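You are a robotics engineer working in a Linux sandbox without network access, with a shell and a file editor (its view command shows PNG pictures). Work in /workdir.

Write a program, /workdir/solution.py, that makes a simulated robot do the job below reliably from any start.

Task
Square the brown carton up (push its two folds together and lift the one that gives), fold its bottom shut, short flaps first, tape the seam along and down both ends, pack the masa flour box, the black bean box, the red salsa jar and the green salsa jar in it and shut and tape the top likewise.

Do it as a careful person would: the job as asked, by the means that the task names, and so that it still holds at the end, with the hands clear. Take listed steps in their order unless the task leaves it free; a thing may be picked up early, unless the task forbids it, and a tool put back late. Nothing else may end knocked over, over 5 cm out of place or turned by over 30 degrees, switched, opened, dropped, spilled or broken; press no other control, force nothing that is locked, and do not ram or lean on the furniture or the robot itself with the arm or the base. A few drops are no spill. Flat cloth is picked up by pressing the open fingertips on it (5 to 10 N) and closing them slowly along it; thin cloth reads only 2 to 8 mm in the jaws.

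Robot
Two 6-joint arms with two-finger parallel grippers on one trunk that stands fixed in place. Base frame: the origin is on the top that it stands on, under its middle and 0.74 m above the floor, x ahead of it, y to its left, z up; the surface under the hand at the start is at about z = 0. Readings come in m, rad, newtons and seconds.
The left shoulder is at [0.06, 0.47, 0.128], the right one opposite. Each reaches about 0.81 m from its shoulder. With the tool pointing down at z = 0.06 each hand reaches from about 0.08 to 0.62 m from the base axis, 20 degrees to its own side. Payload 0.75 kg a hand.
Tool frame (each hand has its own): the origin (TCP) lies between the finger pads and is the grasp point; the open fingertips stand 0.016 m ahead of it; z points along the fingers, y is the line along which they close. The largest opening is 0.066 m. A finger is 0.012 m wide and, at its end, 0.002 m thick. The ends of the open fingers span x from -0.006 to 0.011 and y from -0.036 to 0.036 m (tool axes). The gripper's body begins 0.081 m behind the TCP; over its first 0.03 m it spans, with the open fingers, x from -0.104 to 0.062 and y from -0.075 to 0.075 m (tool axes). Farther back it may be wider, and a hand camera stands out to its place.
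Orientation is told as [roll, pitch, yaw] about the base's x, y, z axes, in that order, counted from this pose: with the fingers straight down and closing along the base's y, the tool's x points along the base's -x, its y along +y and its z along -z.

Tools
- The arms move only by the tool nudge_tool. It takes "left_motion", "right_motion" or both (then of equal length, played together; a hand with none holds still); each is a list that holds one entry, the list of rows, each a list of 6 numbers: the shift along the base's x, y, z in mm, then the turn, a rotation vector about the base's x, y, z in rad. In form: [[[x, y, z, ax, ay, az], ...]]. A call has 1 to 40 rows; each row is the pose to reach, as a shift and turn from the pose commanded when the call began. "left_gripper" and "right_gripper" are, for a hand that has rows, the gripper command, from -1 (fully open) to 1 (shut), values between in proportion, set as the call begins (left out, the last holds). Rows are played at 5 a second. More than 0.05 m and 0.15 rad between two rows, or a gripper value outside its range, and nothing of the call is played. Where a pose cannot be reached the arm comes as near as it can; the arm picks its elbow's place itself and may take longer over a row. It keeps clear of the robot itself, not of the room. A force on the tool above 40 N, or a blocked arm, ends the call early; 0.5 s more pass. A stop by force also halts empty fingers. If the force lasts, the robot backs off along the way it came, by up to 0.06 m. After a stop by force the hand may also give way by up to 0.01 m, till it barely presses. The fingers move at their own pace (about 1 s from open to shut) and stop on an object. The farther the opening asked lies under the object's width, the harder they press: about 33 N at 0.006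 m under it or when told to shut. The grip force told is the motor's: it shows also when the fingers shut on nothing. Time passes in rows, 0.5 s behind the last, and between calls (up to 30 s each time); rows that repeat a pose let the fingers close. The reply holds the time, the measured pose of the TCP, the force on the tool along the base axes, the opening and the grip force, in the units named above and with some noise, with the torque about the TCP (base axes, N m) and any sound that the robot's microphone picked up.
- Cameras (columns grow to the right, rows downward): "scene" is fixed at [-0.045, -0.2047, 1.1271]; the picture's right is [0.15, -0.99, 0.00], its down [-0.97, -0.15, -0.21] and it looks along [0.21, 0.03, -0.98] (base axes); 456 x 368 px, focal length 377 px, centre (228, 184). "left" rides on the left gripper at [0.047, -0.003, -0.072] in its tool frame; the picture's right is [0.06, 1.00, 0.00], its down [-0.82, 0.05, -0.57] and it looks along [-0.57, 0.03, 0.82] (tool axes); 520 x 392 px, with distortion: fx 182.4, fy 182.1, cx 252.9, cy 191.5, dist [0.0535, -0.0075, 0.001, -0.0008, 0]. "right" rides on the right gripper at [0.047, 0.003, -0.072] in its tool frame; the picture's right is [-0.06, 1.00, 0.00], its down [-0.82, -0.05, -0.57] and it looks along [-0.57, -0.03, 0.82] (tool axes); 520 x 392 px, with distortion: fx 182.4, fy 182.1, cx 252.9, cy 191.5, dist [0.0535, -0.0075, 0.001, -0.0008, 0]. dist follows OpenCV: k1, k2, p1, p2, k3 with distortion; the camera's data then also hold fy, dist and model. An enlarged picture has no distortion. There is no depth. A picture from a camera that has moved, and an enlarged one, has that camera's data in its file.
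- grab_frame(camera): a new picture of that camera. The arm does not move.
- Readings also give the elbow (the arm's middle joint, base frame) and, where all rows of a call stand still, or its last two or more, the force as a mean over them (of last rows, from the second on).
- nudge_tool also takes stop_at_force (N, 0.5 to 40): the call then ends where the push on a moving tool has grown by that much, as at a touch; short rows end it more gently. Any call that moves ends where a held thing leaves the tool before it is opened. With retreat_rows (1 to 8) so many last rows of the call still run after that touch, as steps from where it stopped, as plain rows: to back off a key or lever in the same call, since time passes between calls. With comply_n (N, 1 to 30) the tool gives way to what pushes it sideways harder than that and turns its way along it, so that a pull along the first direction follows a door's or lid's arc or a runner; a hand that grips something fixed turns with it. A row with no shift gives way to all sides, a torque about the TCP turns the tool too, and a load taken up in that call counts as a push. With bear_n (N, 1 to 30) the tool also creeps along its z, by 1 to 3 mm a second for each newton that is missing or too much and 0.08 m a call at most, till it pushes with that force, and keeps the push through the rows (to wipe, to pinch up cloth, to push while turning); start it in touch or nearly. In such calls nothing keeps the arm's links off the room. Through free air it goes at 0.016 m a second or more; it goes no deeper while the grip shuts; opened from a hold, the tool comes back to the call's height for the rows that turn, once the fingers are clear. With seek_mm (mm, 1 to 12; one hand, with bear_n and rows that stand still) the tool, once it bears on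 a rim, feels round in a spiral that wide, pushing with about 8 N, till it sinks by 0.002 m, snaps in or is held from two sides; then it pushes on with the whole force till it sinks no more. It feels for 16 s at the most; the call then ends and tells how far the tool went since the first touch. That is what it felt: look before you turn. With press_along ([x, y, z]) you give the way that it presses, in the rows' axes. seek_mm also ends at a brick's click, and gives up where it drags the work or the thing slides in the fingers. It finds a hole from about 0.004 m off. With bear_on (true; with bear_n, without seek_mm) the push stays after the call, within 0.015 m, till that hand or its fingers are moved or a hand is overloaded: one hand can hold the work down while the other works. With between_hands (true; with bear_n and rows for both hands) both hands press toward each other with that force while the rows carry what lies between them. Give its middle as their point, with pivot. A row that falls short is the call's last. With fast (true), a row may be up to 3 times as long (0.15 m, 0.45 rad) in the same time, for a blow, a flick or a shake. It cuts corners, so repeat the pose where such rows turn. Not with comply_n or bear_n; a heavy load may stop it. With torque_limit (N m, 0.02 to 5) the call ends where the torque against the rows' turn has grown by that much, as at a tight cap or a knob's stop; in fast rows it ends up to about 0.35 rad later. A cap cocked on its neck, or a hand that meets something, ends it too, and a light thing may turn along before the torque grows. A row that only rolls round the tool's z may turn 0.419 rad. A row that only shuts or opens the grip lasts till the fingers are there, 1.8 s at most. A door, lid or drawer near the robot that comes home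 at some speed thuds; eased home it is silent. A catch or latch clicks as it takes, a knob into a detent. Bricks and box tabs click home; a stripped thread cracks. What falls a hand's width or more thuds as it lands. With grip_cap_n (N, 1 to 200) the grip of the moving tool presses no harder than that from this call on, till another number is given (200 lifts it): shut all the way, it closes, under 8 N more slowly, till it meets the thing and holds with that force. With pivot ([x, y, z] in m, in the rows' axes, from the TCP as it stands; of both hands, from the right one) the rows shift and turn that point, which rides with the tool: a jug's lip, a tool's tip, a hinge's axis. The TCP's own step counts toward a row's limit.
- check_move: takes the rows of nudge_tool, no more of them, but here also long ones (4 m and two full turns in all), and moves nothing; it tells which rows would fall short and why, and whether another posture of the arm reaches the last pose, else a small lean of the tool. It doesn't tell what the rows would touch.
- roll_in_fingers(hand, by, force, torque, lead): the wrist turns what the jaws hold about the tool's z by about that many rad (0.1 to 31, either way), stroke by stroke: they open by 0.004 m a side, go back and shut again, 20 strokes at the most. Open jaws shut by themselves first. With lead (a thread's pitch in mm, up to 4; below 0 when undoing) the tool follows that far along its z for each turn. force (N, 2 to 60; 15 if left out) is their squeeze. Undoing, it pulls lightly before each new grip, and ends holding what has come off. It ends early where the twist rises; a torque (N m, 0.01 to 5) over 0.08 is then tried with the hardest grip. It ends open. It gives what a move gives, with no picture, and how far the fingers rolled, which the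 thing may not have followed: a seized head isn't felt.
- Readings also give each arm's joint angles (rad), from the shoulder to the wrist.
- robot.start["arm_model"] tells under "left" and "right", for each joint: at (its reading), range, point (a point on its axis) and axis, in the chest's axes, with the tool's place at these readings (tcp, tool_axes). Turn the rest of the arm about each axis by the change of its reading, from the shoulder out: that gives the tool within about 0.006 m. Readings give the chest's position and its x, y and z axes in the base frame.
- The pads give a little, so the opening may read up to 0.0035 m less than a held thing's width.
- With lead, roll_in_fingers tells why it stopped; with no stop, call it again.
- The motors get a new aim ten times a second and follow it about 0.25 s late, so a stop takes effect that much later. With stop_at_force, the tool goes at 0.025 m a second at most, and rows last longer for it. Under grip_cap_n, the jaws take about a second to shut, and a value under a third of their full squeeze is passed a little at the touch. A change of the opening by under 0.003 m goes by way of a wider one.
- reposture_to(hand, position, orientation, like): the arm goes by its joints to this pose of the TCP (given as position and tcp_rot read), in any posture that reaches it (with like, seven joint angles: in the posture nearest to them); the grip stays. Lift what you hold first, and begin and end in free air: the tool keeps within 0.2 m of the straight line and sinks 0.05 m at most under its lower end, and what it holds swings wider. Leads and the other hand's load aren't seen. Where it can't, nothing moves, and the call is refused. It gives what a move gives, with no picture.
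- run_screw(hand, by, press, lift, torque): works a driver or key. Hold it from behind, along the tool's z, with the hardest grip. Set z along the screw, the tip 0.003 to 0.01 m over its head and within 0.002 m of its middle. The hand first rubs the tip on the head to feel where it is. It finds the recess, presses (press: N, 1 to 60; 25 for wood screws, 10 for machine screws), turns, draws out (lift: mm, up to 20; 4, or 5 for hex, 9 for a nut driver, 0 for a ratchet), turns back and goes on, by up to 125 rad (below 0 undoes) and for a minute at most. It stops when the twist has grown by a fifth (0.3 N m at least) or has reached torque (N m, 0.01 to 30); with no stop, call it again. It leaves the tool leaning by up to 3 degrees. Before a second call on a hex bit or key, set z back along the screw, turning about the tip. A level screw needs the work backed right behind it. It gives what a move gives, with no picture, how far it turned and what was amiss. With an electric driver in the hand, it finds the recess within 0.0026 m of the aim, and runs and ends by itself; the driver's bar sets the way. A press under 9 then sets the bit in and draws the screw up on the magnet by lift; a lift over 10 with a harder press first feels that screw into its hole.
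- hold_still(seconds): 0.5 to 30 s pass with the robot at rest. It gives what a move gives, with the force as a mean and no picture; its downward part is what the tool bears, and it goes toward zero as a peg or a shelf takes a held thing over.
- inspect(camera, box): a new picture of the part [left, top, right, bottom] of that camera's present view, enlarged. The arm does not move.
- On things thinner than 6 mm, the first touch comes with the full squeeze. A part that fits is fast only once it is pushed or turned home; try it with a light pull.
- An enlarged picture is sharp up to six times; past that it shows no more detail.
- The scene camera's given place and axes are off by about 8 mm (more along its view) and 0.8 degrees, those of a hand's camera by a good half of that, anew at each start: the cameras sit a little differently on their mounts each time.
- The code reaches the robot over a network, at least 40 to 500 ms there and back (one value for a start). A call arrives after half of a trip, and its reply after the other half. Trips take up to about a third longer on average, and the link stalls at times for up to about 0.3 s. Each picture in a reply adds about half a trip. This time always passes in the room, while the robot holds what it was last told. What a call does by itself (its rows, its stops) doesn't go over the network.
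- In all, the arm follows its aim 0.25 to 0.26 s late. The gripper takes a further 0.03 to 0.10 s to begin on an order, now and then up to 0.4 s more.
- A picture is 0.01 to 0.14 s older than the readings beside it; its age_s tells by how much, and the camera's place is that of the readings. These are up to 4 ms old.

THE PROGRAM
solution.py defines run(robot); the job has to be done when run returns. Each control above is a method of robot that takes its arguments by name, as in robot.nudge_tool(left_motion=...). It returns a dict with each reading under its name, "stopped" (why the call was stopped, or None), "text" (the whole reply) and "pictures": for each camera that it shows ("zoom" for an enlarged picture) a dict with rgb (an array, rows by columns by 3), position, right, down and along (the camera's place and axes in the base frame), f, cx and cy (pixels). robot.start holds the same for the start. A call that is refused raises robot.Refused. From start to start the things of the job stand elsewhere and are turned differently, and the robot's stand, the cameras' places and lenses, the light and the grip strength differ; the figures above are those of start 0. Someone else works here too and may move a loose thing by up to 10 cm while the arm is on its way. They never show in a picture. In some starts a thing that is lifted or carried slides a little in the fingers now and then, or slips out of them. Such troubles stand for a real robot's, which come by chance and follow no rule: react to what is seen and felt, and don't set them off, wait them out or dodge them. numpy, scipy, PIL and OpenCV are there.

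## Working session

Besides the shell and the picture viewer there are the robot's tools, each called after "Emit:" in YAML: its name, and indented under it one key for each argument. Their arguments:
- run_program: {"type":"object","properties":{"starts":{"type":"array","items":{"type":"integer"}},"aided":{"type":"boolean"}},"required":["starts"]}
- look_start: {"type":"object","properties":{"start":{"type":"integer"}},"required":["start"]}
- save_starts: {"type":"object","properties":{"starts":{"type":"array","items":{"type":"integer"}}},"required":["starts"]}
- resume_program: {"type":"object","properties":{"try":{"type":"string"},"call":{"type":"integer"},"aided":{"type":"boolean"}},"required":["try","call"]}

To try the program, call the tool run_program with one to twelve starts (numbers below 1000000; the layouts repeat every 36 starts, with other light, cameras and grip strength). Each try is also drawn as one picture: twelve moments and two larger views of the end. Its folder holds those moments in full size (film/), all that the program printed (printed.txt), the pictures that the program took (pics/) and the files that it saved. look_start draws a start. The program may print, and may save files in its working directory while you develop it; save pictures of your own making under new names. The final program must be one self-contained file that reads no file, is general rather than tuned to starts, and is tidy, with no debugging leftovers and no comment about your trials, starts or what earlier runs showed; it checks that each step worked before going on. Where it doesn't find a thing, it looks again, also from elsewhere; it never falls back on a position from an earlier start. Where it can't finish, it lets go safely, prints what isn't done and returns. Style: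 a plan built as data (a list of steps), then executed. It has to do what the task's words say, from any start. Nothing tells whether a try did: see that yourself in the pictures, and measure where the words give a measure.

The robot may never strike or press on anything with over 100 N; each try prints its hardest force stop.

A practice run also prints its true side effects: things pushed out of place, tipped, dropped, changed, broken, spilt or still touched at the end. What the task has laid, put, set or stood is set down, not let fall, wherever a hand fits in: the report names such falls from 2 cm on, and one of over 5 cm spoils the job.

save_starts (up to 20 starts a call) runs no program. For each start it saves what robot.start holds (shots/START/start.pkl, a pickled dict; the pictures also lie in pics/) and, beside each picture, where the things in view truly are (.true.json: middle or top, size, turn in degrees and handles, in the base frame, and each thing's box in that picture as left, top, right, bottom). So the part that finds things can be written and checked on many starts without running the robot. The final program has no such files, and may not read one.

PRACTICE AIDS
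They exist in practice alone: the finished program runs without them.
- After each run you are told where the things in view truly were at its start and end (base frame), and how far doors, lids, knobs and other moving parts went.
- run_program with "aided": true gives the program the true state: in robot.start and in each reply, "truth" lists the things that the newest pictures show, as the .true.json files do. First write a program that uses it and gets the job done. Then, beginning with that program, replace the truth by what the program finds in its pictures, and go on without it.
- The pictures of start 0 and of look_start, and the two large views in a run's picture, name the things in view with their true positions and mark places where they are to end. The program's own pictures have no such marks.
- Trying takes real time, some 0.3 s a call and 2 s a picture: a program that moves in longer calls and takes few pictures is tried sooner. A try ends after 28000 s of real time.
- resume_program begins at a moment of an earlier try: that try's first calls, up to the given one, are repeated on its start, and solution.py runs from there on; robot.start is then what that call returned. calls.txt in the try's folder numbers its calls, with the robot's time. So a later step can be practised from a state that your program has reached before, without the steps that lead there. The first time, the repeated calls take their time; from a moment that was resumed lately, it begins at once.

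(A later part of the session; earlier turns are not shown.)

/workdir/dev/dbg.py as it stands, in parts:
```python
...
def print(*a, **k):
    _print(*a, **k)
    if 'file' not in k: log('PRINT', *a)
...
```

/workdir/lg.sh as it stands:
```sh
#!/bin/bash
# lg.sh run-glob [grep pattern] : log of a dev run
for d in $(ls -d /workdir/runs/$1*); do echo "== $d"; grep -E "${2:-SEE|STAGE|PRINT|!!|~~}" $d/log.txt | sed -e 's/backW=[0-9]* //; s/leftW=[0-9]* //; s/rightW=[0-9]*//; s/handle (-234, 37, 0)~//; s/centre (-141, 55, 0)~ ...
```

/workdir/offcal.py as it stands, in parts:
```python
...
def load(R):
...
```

```bash
cd /workdir && ./lg.sh 075 "EXP|dab" 150
```

```text
== /workdir/runs/075_start17
[226 423s] EXP squeeze 22.1
[233 430s] EXP 0.005 (-10,0.005,0.06) False roller [120.2,3.6,3.0] lean -7.1 gap 22.3 22.0 [11.8,-6.2,1.7]
[238 434s] EXP 0.005 (-10,0.005,0.25) False roller [120.4,2.9,2.0] lean -7.2 gap 22.4 22.1 [11.9,-5.7,-0.2]
[243 437s] EXP 0.005 (-10,0.012,0.25) False roller [120.7,3.9,-0.1] lean -4.2 gap 23.3 21.9 [10.0,-5.2,1.4]
[248 441s] EXP 0.005 (-10,0.02,0.06) True roller [120.8,2.7,-4.2] lean -2.2 gap 23.5 21.8 [12.6,-5.5,-1.1]
[253 446s] EXP 0.023 (-10,0.005,0.06) False roller [120.9,2.9,19.6] lean -7.2 gap 22.5 22.2 [12.4,-5.8,0.5]
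[258 450s] EXP 0.023 (-10,0.02,0.06) False roller [121.1,4.2,13.4] lean -2.5 gap 23.3 22.0 [13.2,-4.8,-2.8]
[263 454s] EXP 0.023 (-10,0.012,0.25) False roller [121.1,3.9,16.1] lean -4.3 gap 22.8 21.8 [9.6,-4.2,-2.0]
[268 458s] EXP 0.023 (-10,0.005,0.25) False roller [121.8,0.8,20.8] lean -6.5 gap 22.3 22.0 [10.9,-6.3,1.8]
[273 462s] EXP 0.04 (-10,0.005,0.06) False roller [121.3,1.2,36.9] lean -7.2 gap 22.3 21.9 [12.6,-5.6,-0.5]
[278 465s] EXP 0.04 (-10,0.005,0.25) False roller [121.7,4.2,36.5] lean -6.9 gap 22.3 21.5 [11.4,-4.7,-0.7]
[281 467s] EXP (-10,0.012) the right arm cannot reach [0.39 0.085 0.344]
[283 468s] EXP (-10,0.02) the right arm cannot reach [0.385 0.088 0.345]
[286 473s] lay/dab/move R [0.327,0.074,0.395] err [-2.5,-2.7,6.2] F [-0.7,-0.8,-8.7] gap 21.8 !! ['heard: snap,rip']
[287 475s] lay/dab/move R [0.319,0.07,0.393] err [-1.0,-2.7,5.6] F [0.3,0.0,-8.4] gap 21.8 !! ['heard: rip']
[288 477s] lay/dab/move R [0.31,0.067,0.387] err [-0.7,-1.2,0.3] F [2.7,2.1,-7.4] gap 21.8 !! ['heard: rip']
[289 479s] lay/dab/move R [0.301,0.061,0.387] err [-0.5,-2.3,2.2] F [1.0,0.8,-7.8] gap 21.8 !! ['heard: rip']
[290 480s] lay/dab/move R [0.292,0.057,0.385] err [0.0,-2.0,1.8] F [2.2,1.7,-8.5] gap 21.8 !! ['heard: rip']
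[294 486s] lay/dab/move R [0.268,0.047,0.387] err [-0.4,-1.5,1.7] F [1.4,1.7,-8.4] gap 21.8
[296 489s] lay/dab/move R [0.263,0.045,0.387] err [-1.4,-2.6,2.2] F [2.6,0.8,-7.8] gap 21.8 !! ['heard: rip']
[297 491s] lay/dab/move R [0.238,0.033,0.389] err [0.2,-1.5,0.4] F [1.2,1.6,-8.8] gap 21.8
[299 494s] lay/dab/move R [0.234,0.03,0.389] err [0.2,-2.1,0.6] F [2.3,1.4,-8.9] gap 21.8
[301 496s] lay/dab/move R [0.243,0.026,0.39] err [-0.9,-2.5,1.6] F [1.3,2.0,-8.8] gap 21.8
[303 499s] lay/dab/move R [0.233,0.038,0.391] err [-2.0,-1.9,1.8] F [1.9,2.0,-9.2] gap 21.8
[305 501s] lay/dab/move R [0.206,0.017,0.393] err [-0.5,-1.7,2.0] F [0.8,0.7,-8.8] gap 21.8 !! ['heard: rip']
[306 503s] lay/dab/move R [0.175,0.002,0.391] err [-0.5,-1.9,0.6] F [1.9,1.7,-8.7] gap 21.8 !! ['heard: rip']
[307 506s] lay/dab/move R [0.143,-0.014,0.388] err [-1.7,-2.5,-0.7] F [2.1,1.6,-8.2] gap 21.8 !! ['heard: rip']
[308 508s] lay/dab/move R [0.111,-0.028,0.385] err [-1.9,-2.0,-0.9] F [1.8,2.2,-8.8] gap 21.8 !! ['heard: rip']
[309 510s] lay/dab/move R [0.08,-0.043,0.381] err [-2.5,-2.4,-0.9] F [0.9,2.0,-9.7] gap 21.8 !! ['heard: rip']
[316 527s] lay/dab/move R [-0.046,-0.107,0.248] err [1.0,-2.5,-2.4] F [1.4,8.6,-5.6] gap 23.5
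[318 530s] lay/dab/move R [-0.046,-0.107,0.245] err [1.2,-3.0,-1.7] F [0.1,7.7,-6.4] gap 26.0 !! ['heard: rip']
[319 532s] lay/dab/move R [-0.047,-0.106,0.232] err [0.7,-2.5,-1.7] F [0.5,8.6,-7.5] gap 26.0
[321 534s] lay/dab/move R [-0.044,-0.104,0.228] err [1.5,-2.0,-1.4] F [1.7,7.6,-6.6] gap 26.5 !! ['heard: rip']
[322 536s] lay/dab/move R [-0.045,-0.104,0.214] err [1.2,-2.4,-1.1] F [0.9,8.3,-6.8] gap 27.0
```

```bash
cd /workdir && ./lg.sh 075 "SEE|dab|guide" 130 | tail -11; python3 - <<'E'
import pickle, glob, re
for i in range(18):
    s = pickle.load(open(f'/workdir/shots/{i}/start.pkl', 'rb'))
    t = s['text']; m = re.findall(r'[^.]*\b\d+ N[^.]*\.', t)
    if i < 1: print(list(s), len(t), m[:3])
for f in sorted(glob.glob('/workdir/runs/*/ck*.pkl')):
    try:
        d = pickle.load(open(f, 'rb')); q = [round(a.get('squeeze', 0)) for a in d['arms'].values()]
        if max(q) > 10: print(f.split('/')[-2], q, end='; ')
    except Exception as e: pass
E
grep -h -o "squeeze[^,]*\|grasp_force[^,]*" -r runs/0[0-4]*/printed.txt | sort | uniq -c | sort -rn | head -5; ls runs | sed 's/.*_//' | sort | uniq -c | tr '\n' ' '
```

```text
[308 508s] lay/dab/move R [0.111,-0.028,0.385] err [-1.9,-2.0,-0.9] F [1.8,2.2,-8.8] gap 21.8 !! ['heard: rip']
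[309 510s] lay/dab/move R [0.08,-0.043,0.381] err [-2.5,-2.4,-0.9] F [0.9,2.0,-9.7] gap 21.8 !! ['heard: rip']
[314 521s] SEE see_gun_grip None [0.92] cpu 0.1 grip [-188.4,37.0,-6.8] alpha 87.8 twist -0.3 TRUE [-232.1,32.7,-2.3] [-138.4,50.7
[315 525s] _run_code/guide/move R [-0.047,-0.107,0.254] err [1.1,-2.6,-1.1] F [0.9,-0.8,0.7] gap 21.8
[316 527s] lay/dab/move R [-0.046,-0.107,0.248] err [1.0,-2.5,-2.4] F [1.4,8.6,-5.6] gap 23.5
[317 527s] SEE see_gun_grip None [0.96] cpu 0.2 grip [-188.1,37.0,-7.2] alpha 88.6 twist 8.1 TRUE [-231.5,35.0,-1.9] [-138.0,52.6,
[318 530s] lay/dab/move R [-0.046,-0.107,0.245] err [1.2,-3.0,-1.7] F [0.1,7.7,-6.4] gap 26.0 !! ['heard: rip']
[319 532s] lay/dab/move R [-0.047,-0.106,0.232] err [0.7,-2.5,-1.7] F [0.5,8.6,-7.5] gap 26.0
[320 532s] SEE see_gun_grip None [0.97] cpu 0.1 grip [-186.2,37.0,-8.0] alpha 89.1 twist 15.4 TRUE [-230.2,34.9,-3.0] [-137.1,52.6
[321 534s] lay/dab/move R [-0.044,-0.104,0.228] err [1.5,-2.0,-1.4] F [1.7,7.6,-6.6] gap 26.5 !! ['heard: rip']
[322 536s] lay/dab/move R [-0.045,-0.104,0.214] err [1.2,-2.4,-1.1] F [0.9,8.3,-6.8] gap 27.0
['stopped', 'text', 'clock', 'left_position', 'left_tcp_rot', 'left_wrist_force', 'left_wrist_torque', 'left_finger_gap', 'left_grasp_force', 'left_joint angles', 'left_elbow', 'right_position', 'right_tcp_rot', 'right_wrist_force', 'right_wrist_torque', 'right_finger_gap', 'right_grasp_force', 'right_joint angles', 'right_elbow', 'chest position', 'chest axes', 'pictures', 'arm_model'] 740 []
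011_start0 [0, 33]; 013_start0 [0, 33]; 013_start0 [0, 34]; 014_start0 [0, 33]; 016_start0 [0, 33]; 016_start0 [0, 33]; 016_start0 [0, 33]; 017_start0 [0, 33]; 017_start0 [0, 33]; 017_start0 [1, 33]; 027_start0 [25, 26]; 035_start0 [0, 33]; 036_start0 [0, 33]; 037_start0 [0, 33]; 038_start0 [0, 33]; 038_start0 [0, 33]; 040_start0 [0, 33]; 043_start0 [0, 33]; 043_start0 [0, 33]; 044_start0 [0, 33]; 049_start0 [0, 33]; 049_start0 [0, 33]; 049_start0 [0, 33]; 050_start0 [0, 33]; 051_start0 [0, 33]; 051_start0 [0, 33]; 051_start0 [0, 33]; 055_start0 [0, 33]; 055_start0 [0, 33]; 069_start0 [0, 33]; 069_start0 [0, 33];       5 grasp_force: 0.0
      2 grasp_force: 0.1
      2 grasp_force'
      1 grasp_force: 25.5
      1 grasp_force: 25.3
     67 start0       3 start1       2 start12       4 start17       2 start2       1 start3       1 start5       1 start6       1 start7       3 start9 
```

```bash
cd /workdir && ls && cat dev/parts.txt && wc -l dev/*.py && cat mk.sh && cat dev/go.py
```

```text
__pycache__
calh.py
dev
dry.py
ed.py
f2.py
fitarm.py
lg.sh
lib.py
mk.sh
mont.py
off.py
offcal.py
pics
pr.sh
runs
shots
solution.py
start0
tmp
truthlib.py
kin.py cam.py see.py space.py rig.py calib.py things.py steps.py steps2.py plan.py
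   182 dev/calib.py
    33 dev/cam.py
   190 dev/dbg.py
    21 dev/e13.py
    36 dev/go.py
   183 dev/kin.py
    77 dev/plan.py
   269 dev/rig.py
   108 dev/see.py
    76 dev/space.py
   318 dev/steps.py
   289 dev/steps2.py
   303 dev/things.py
    17 dev/x1.py
   102 dev/xh.py
  2204 total
#!/bin/bash
# mk.sh [dev files...]: with no arguments the final program is built
cd /workdir/dev
if [ $# = 0 ]; then cat $(cat parts.txt) > ../solution.py; else cat $(cat parts.txt) dbg.py "$@" > ../solution.py; fi
python3 -m py_compile ../solution.py


def run(robot):
    job, _ = restore(robot, '072_start17', 217)
    take_gun(job)
    arm = job.right
    log('EXP squeeze', arm.squeeze)
    def guide(*stops, speed=0.06):
        job.see_gun_grip()
        job.move(arm, *[gun_at(job, vec(x, y, z), lean) for x, y, z, lean in stops], speed=speed, spin=0.5)
    guide((0.06, -0.13, 0.08, 0), (0.125, -0.04, 0.08, 8), (0.135, 0, 0.06, 3), (0.132, 0, 0.005, -5), speed=0.1)
    job.settle(arm, within=0.003, tries=1)
    variants = [(-10, 0.005, 0.06), (-10, 0.005, 0.25), (-10, 0.012, 0.25), (-10, 0.02, 0.06)]
    for (p, normal, _), vs in zip(FAR_END, (variants, variants[:1] + variants[:0:-1], variants)):
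        for lean, deep, speed in vs:
            job.see_gun_grip()
            try:
                on = arm.pressing(gun_at(job, p - deep * X - 0.004 * Y, lean), -5 * job.carton[:3, :3] @ normal, inv(job.gun_grip)[:3, 3])
                off = gun_at(job, p + 0.007 * X - 0.004 * Y, lean + 4)
                job.move(arm, off, speed=0.06)
                job.move(arm, on, on, speed=speed, spin=0.7); h = job.heard
                job.see_gun_grip()
                r = inv(job.carton) @ arm.T @ inv(job.gun_grip)
                log('EXP', p[2], (lean, deep, speed), 'rip' in h, 'roller', mm(r[:3, 3]), 'lean %.1f' % np.degrees(np.arcsin(r[0, 0])), 'gap %.1f' % (arm.gap * 1000), arm.squeeze, mm(arm.T[:3, 3] - arm.aimed[:3, 3]))
                job.move(arm, off, speed=0.06)
                if 'rip' in h + job.heard: break
            except Trouble as e:
                log('EXP', (lean, deep), e)
    guide((0.127, 0, 0.058, 0), (0.12, 0, 0.077, 5), (0.098, 0, 0.076, 5))
    lay(job, SEAM[:5], 1)
    leave_seam(job)
    job.see_gun_grip()
    lay(job, SEAM[5:], 1)
    press_seam(job, 0.05)
    guide((-0.1, 0, 0.075, 35), (-0.127, 0, 0.073, 55), (-0.128, 0, 0.045, 75))
    lay(job, NEAR_END, 3)
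```

```bash
cd /workdir && cat dev/plan.py dev/dbg.py
```

```text
# ---- The plan ----

def lay_down(job, arm):
    """Puts what a hand still holds back where it was taken from."""
    job.anchor(arm, arm.q)
    name = arm.holds
    if name == 'gun' and arm.gap > 0.01:
        put_gun_back(job)
    elif name in GOODS and arm.gap > 0.01:
        job.travel(arm, shift(arm.took, 0.03 * Z), arm.took)
        job.move(arm, arm.took, speed=0.05)
        job.note_good(name, ground(job.places[name]))


def let_go(job, arm):
    job.anchor(arm, arm.q)
    release(job, arm, OPEN)
    job.move(arm, shift(arm.aimed, 0.02 * Z - 0.04 * arm.aimed[:3, 2]), speed=0.08)


def back_off(job):
    """Lays down what the hands hold and takes them clear of the work."""
    for step, *args in [(step, arm) for step in (lay_down, let_go) for arm in (job.right, job.left)] + [(Job.rest,)]:
        try:
            step(job, *args)
        except Trouble as trouble:
            print('While backing off: %s.' % trouble)
    job.pressed = False


SHUT = [(Job.see_carton,), (fold_short_flaps,), (fold_long_flaps,), (hold_seam,)]
TAPE = [(hold_seam,), (take_gun,), (tape,)]

# Each stage is a list of steps with their arguments. After trouble the hands back off and the stage begins again.
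PLAN = [
    ('calibrate the arms and cameras', [(calibrate,)]),
    ('find the things', [(survey,)]),
    ('clear the table', [(clear_table,)]),
    ('square the carton up', [(slide_to_middle,), (square_up,)]),
    ('stand the carton on its top', [(stand_up,)]),
    ('crease the short bottom flaps', [(Job.see_carton,), (crease_short_flaps,), (turn_to_spot,)]),
    ('shut the bottom', SHUT),
    ('tape the bottom', TAPE),
    ('put the tape gun back', [(put_gun_back,)]),
    ('turn the carton over', [(Job.see_carton,), (turn_over,)]),
    ('open the top', [(open_wide,)]),
    *[('pack the ' + name, [(pack, name)]) for name in GOODS],
    ('shut the top', SHUT),
    ('tape the top', TAPE),
    ('put the tape gun back', [(put_gun_back,)]),
    ('take the hands clear', [(Job.rest,)]),
]
ATTEMPTS = 4


def perform(job, what, steps):
    """Runs one stage; False if it fails every time."""
    for _ in range(ATTEMPTS):
        try:
            for step, *args in steps:
                step(job, *args)
            return True
        except Trouble as trouble:
            print('Could not %s: %s.' % (what, trouble))
        back_off(job)
    return False


def run(robot):
    job = Job(robot)
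    for i, (what, steps) in enumerate(PLAN):
        if not perform(job, what, steps):
            print('Not done: %s.' % '; '.join(what for what, _ in PLAN[i:]))
            return
    print('The carton is packed and taped.')


import pickle, os, time, signal, traceback, glob
np.set_printoptions(precision=4, suppress=True, linewidth=170)


def watchdog(wall=2400, cpu=900):
    def bark(*a):
        raise SystemExit('watchdog')
    signal.signal(signal.SIGALRM, bark); signal.alarm(wall)
    signal.signal(signal.SIGPROF, bark); signal.setitimer(signal.ITIMER_PROF, cpu)
watchdog()

TRUTH, COUNT, CLOCK = {}, [0], [0.0]
LOGF = open('log.txt', 'w')
def log(*a):
    print('[%d %.0fs]' % (COUNT[0], CLOCK[0]), *a, file=LOGF, flush=True)
_print = print
def print(*a, **k):
    _print(*a, **k)
    if 'file' not in k: log('PRINT', *a)
def mm(v): return np.round(np.asarray(v) * 1000, 1).tolist()

_call = Rig.call
def _logged(self, name, **args):
    COUNT[0] += 1
    r = _call(self, name, **args)
    CLOCK[0] = r.get('clock', CLOCK[0])
    for t in r.get('truth') or []:
        TRUTH[t['name'].replace('brown carton ', '')] = dict(t, n=COUNT[0])
    odd = [l for l in r.get('text', '').split('\n') if not l.startswith(('left_', 'right_', 'chest', 'clock')) and 'joints allow' not in l and 'stops so far' not in l]
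    if name in ('nudge_tool', 'reposture_to'):
        who = [a for a in self.arms.values() if a.side + '_motion' in args or args.get('hand') == a.side]
        site = [f.name for f in traceback.extract_stack()[:-1] if f.name not in ('_logged', '_checked', 'play', 'wrapped', 'perform', 'run', '<module>')][-3:]
        log('   ', '/'.join(site), *['%s %s err %s F %s gap %.1f' % (a.side[0].upper(), np.round(a.T[:3, 3], 3).tolist(), mm(a.T[:3, 3] - a.aimed[:3, 3]), a.force.tolist(), a.gap * 1000) for a in who], *(['!!', odd] if odd and name == 'nudge_tool' else []))
    return r
Rig.call = _logged

def flatten(o):
    if isinstance(o, Arm): return ('@arm', o.side)
    if type(o).__module__ == Rig.__module__ and hasattr(o, '__dict__') and not callable(o):
        return ('@obj', type(o).__name__, {k: flatten(v) for k, v in o.__dict__.items()})
    if isinstance(o, dict): return {k: flatten(v) for k, v in o.items()}
    if isinstance(o, list): return [flatten(v) for v in o]
    return o

def inflate(o, rig):
    if isinstance(o, tuple) and o and isinstance(o[0], str):
        if o[0] == '@arm': return rig.arms[o[1]]
        if o[0] == '@obj':
            x = globals()[o[1]].__new__(globals()[o[1]]); x.__dict__.update(inflate(o[2], rig)); return x
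    if isinstance(o, dict): return {k: inflate(v, rig) for k, v in o.items()}
    if isinstance(o, list): return [inflate(v, rig) for v in o]
    return o

def save(rig, stage):
    d = dict(arms={s: a.__dict__ for s, a in rig.arms.items()}, n=COUNT[0], truth=TRUTH, stage=stage,
             rig=flatten({k: v for k, v in rig.__dict__.items() if k not in ('robot', 'arms', 'left', 'right')}))
    pickle.dump(d, open('ck%d.pkl' % COUNT[0], 'wb'))

def restore(robot, run, n):
    d = pickle.load(open(glob.glob('/workdir/runs/%s*/ck%d.pkl' % (run, n))[0], 'rb'))
    rig = Job.__new__(Job); rig.robot = robot; rig.arms = {}
    for s in SIDES:
        rig.arms[s] = Arm.__new__(Arm); rig.arms[s].__dict__.update(d['arms'][s])
    rig.left, rig.right = rig.arms['left'], rig.arms['right']
    rig.__dict__.update(inflate(d['rig'], rig)); COUNT[0] = d['n']
    TRUTH.update(d['truth'])
    for o, ks in [(rig, 'gun_seen gun_zero')] + [(a, 'holds took') for a in rig.arms.values()]:
        for k in ks.split(): o.__dict__.setdefault(k, None)
    return rig, d['stage']

_play = Rig.play
def _checked(self, joints, gaps=None):
    for a, js in joints.items():
        sp = self.space(a)
        o = self.other(a)
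        worst = np.full(len(sp.names) + 1, 9.0)
        for i, q in enumerate(js):
            if o in joints: sp.other = balls(o.side, joints[o][min(i, len(joints[o]) - 1)], o.load)
            g = sp.gaps(q)
            if os.environ.get('WHO') and g[(sp.names + ['arm']).index(os.environ['WHO'])] < -0.008 if os.environ.get('WHO') in sp.names + ['arm'] else False:
                p, r = balls(a.side, q, a.load); k = os.environ['WHO']
                if k == 'arm':
                    d = np.linalg.norm(p[:, None] - sp.other[0], axis=2) - r[:, None] - sp.other[1]; _print(a.side, i, np.unravel_index(d.argmin(), d.shape), mm(d.min()))
                else:
                    T, size = self.boxes[k]; d = abs(at(inv(T), p)) - size[:3]; d = np.linalg.norm(d.clip(0), axis=1) + d.max(1).clip(None, 0) - r - size[3]; _print(a.side, i, d.argmin(), mm(d.min()), mm(p[d.argmin()]), mm(at(inv(T), p[d.argmin()])))
            worst = np.minimum(worst, g)
        bad = {n: round(w * 1000) for n, w in zip(sp.names + ['arm'], worst) if w < (0.004 if n != 'table' else -0.004) and n != 'carton'}
        jump = np.abs(np.diff([a.goal] + list(js), axis=0)).max()
        if jump > 0.45: bad['JUMP'] = round(jump, 2)
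        names = [f.name for f in traceback.extract_stack()]
        if {'pick', 'carry'} & set(names): bad = {n: w for n, w in bad.items() if w > -10 and n != 'table' and w < 0}
        if 'square_up' in names: bad.pop('table', 0)
        if {'take_gun', 'put_gun_back'} & set(names): bad = {n: w for n, w in bad.items() if n not in ('gun', 'handle', 'table')}
        if bad.get('arm', -99) > -10: del bad['arm']
        if bad: log('   ~~', '/'.join([f.name for f in traceback.extract_stack()[:-1] if f.name not in ('wrapped', 'perform', 'run', '<module>')][-3:]), a.side, bad)
    names = {f.name for f in traceback.extract_stack()}
    if not TRACE & names or 'travel' in names:
        return _play(self, joints, gaps)
    n, heard = max(len(j) for j in joints.values()), ''
    for i in range(0, n, SPLIT[0]):
        try:
            _play(self, {a: list(j[i:i + SPLIT[0]]) or [j[-1]] for a, j in joints.items()}, gaps)
        finally:
            heard += self.heard; self.look('scene', corners(vec(0.23, 0, 0.1), 0.2))
            log('TRACE', np.round(carton_truth() * (1000, 1000, 1000, 1), 1).tolist() if 'left wall' in TRUTH else '', angles())
    self.heard = heard
TRACE, SPLIT = set(), [999]
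Rig.play = _checked

def fresh(k): return TRUTH.get(k, {}).get('n', -99) > COUNT[0] - 4
def angles():
    return ' '.join('%s=%.0f' % (k.replace(' flap', '').replace(' bottom', 'B').replace(' top', 'T').replace(' wall', 'W'), t['now']) for k, t in sorted(TRUTH.items()) if 'now' in t and fresh(k) and abs(t['now']) > 1.5)
def gun_truth():
    g = TRUTH['red tape gun']; c = np.array(g['centre']); R = rz(np.radians(g['yaw']))
    return pose(vec(c[0], c[1], 0.03) + R @ vec(0.141, -0.055, 0), R)
def carton_truth():
    g = lambda k: np.array(TRUTH[k]['centre'])
    u = g('left wall') - g('right wall')
    return vec(*((g('left wall') + g('right wall')) / 2), np.degrees(wrap(2 * bearing(u)) / 2))

_match = Sight.match
MATCH = []
def _m(self, pieces):
    v = _match(self, pieces); MATCH.append(round(float(v), 2)); return v
Sight.match = _m

def spy(name, say):
    inner = getattr(Job, name)
    def wrapped(job, *a, **k):
        del MATCH[:]; t0 = time.process_time(); out = 'raised'
        try:
            out = inner(job, *a, **k)
            return out
        finally:
            try: text = say(job, *a)
            except Exception as e: text = '(%s)' % type(e).__name__
            log('SEE', name, out, MATCH, 'cpu %.1f' % (time.process_time() - t0), text)
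    setattr(Job, name, wrapped)
def good_text(job, names):
    out = []
    for n in names:
        x = ground(job.places[n]); t = TRUTH.get(n)
        out.append('%s %s' % (n[:5], np.round(x, 3).tolist()) + (' err %s %.1f' % (mm(x[:2] - t['centre'][:2]), 0 if n in JARS else np.degrees(wrap(2 * (x[2] - rad(t['yaw']))) / 2)) if t else ''))
    return '; '.join(out)
def gun_text(job, *a):
    G = job.places['gun']; s = str(np.round(ground(G), 3).tolist())
    if 'red tape gun' in TRUTH:
        E = inv(gun_truth()) @ G; s += ' err at grip %s %.1f' % (mm(at(E, GUN_GRIP[:3, 3]) - GUN_GRIP[:3, 3]), np.degrees(bearing(E[:, 0])))
    return s
def carton_text(job, *a):
    x = ground(job.carton); s = '%s %.1f flaps %s' % (mm(x[:2]), np.degrees(x[2]), [round(v) for v in job.flaps.values()])
    if 'left wall' in TRUTH: s += ' TRUE %s %s' % (np.round(carton_truth() * (1000, 1000, 1000, 1), 1).tolist(), angles())
    return s
def blank_text(job, *a):
    s = str(np.round(job.blank, 3).tolist())
    if 'back wall' in TRUTH:
        w = TRUTH['back wall']; ax = -np.array(w['axis']); s += ' TRUE %s' % np.round(vec(*(np.array(w['centre']) + 0.075 * np.cross(Z, ax))[:2], bearing(ax)), 3).tolist()
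    return s
def grip_text(job, *a):
    H = job.gun_grip; s = 'grip %s alpha %.1f' % (mm(H[:3, 3]), np.degrees(np.arctan2(-H[2, 2], H[0, 2]))) + ' twist %.1f' % np.degrees(job.gun_seen[3] - job.gun_zero[3])
    if fresh('red tape gun'):
        g = TRUTH['red tape gun']; T = inv(job.right.T @ inv(H))
        s += ' TRUE handle (-234, 37, 0)~%s centre (-141, 55, 0)~%s' % (mm(at(T, g['handles'][0])), mm(at(T, g['centre'])))
    return s
spy('find_goods', lambda job, *a: good_text(job, [n for n in GOODS if n in job.places]))
spy('see_good', lambda job, arm, n: good_text(job, [n]))
spy('see_packed', lambda job, n, foot: n + (' true off %s tilt %s' % (mm(TRUTH[n]['centre'] - foot - GOODS[n][1][2] / 2 * Z), TRUTH[n].get('tilt')) if n in TRUTH else ''))
spy('find_gun', gun_text); spy('see_gun', gun_text); spy('see_gun_grip', grip_text)
spy('find_blank', blank_text); spy('still_there', blank_text)
spy('find_tube', lambda job, *a: '%s %s' % (np.round(job.tube, 3), angles()))
spy('see_carton', carton_text)
for _, steps in PLAN:
    for i, st in enumerate(steps):
        if st[0].__name__ == 'see_carton': steps[i] = (Job.see_carton,)

_perform = perform
def dev_run(robot, resume=None, until=None, attempts=2):
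    global ATTEMPTS
    ATTEMPTS = attempts
    for t in robot.start.get('truth') or []:
        TRUTH[t['name'].replace('brown carton ', '')] = t
    job, first = restore(robot, *resume) if resume else (Job(robot), 0)
    for i, (what, steps) in list(enumerate(PLAN))[first:until]:
        save(job, i); log('STAGE', i, what, 'cpu %.0f' % time.process_time())
        if not _perform(job, what, steps):
            print('Not done:', what, COUNT[0]); return job
    save(job, i + 1); log('END'); _print('ok', COUNT[0], CLOCK[0])
    return job
```

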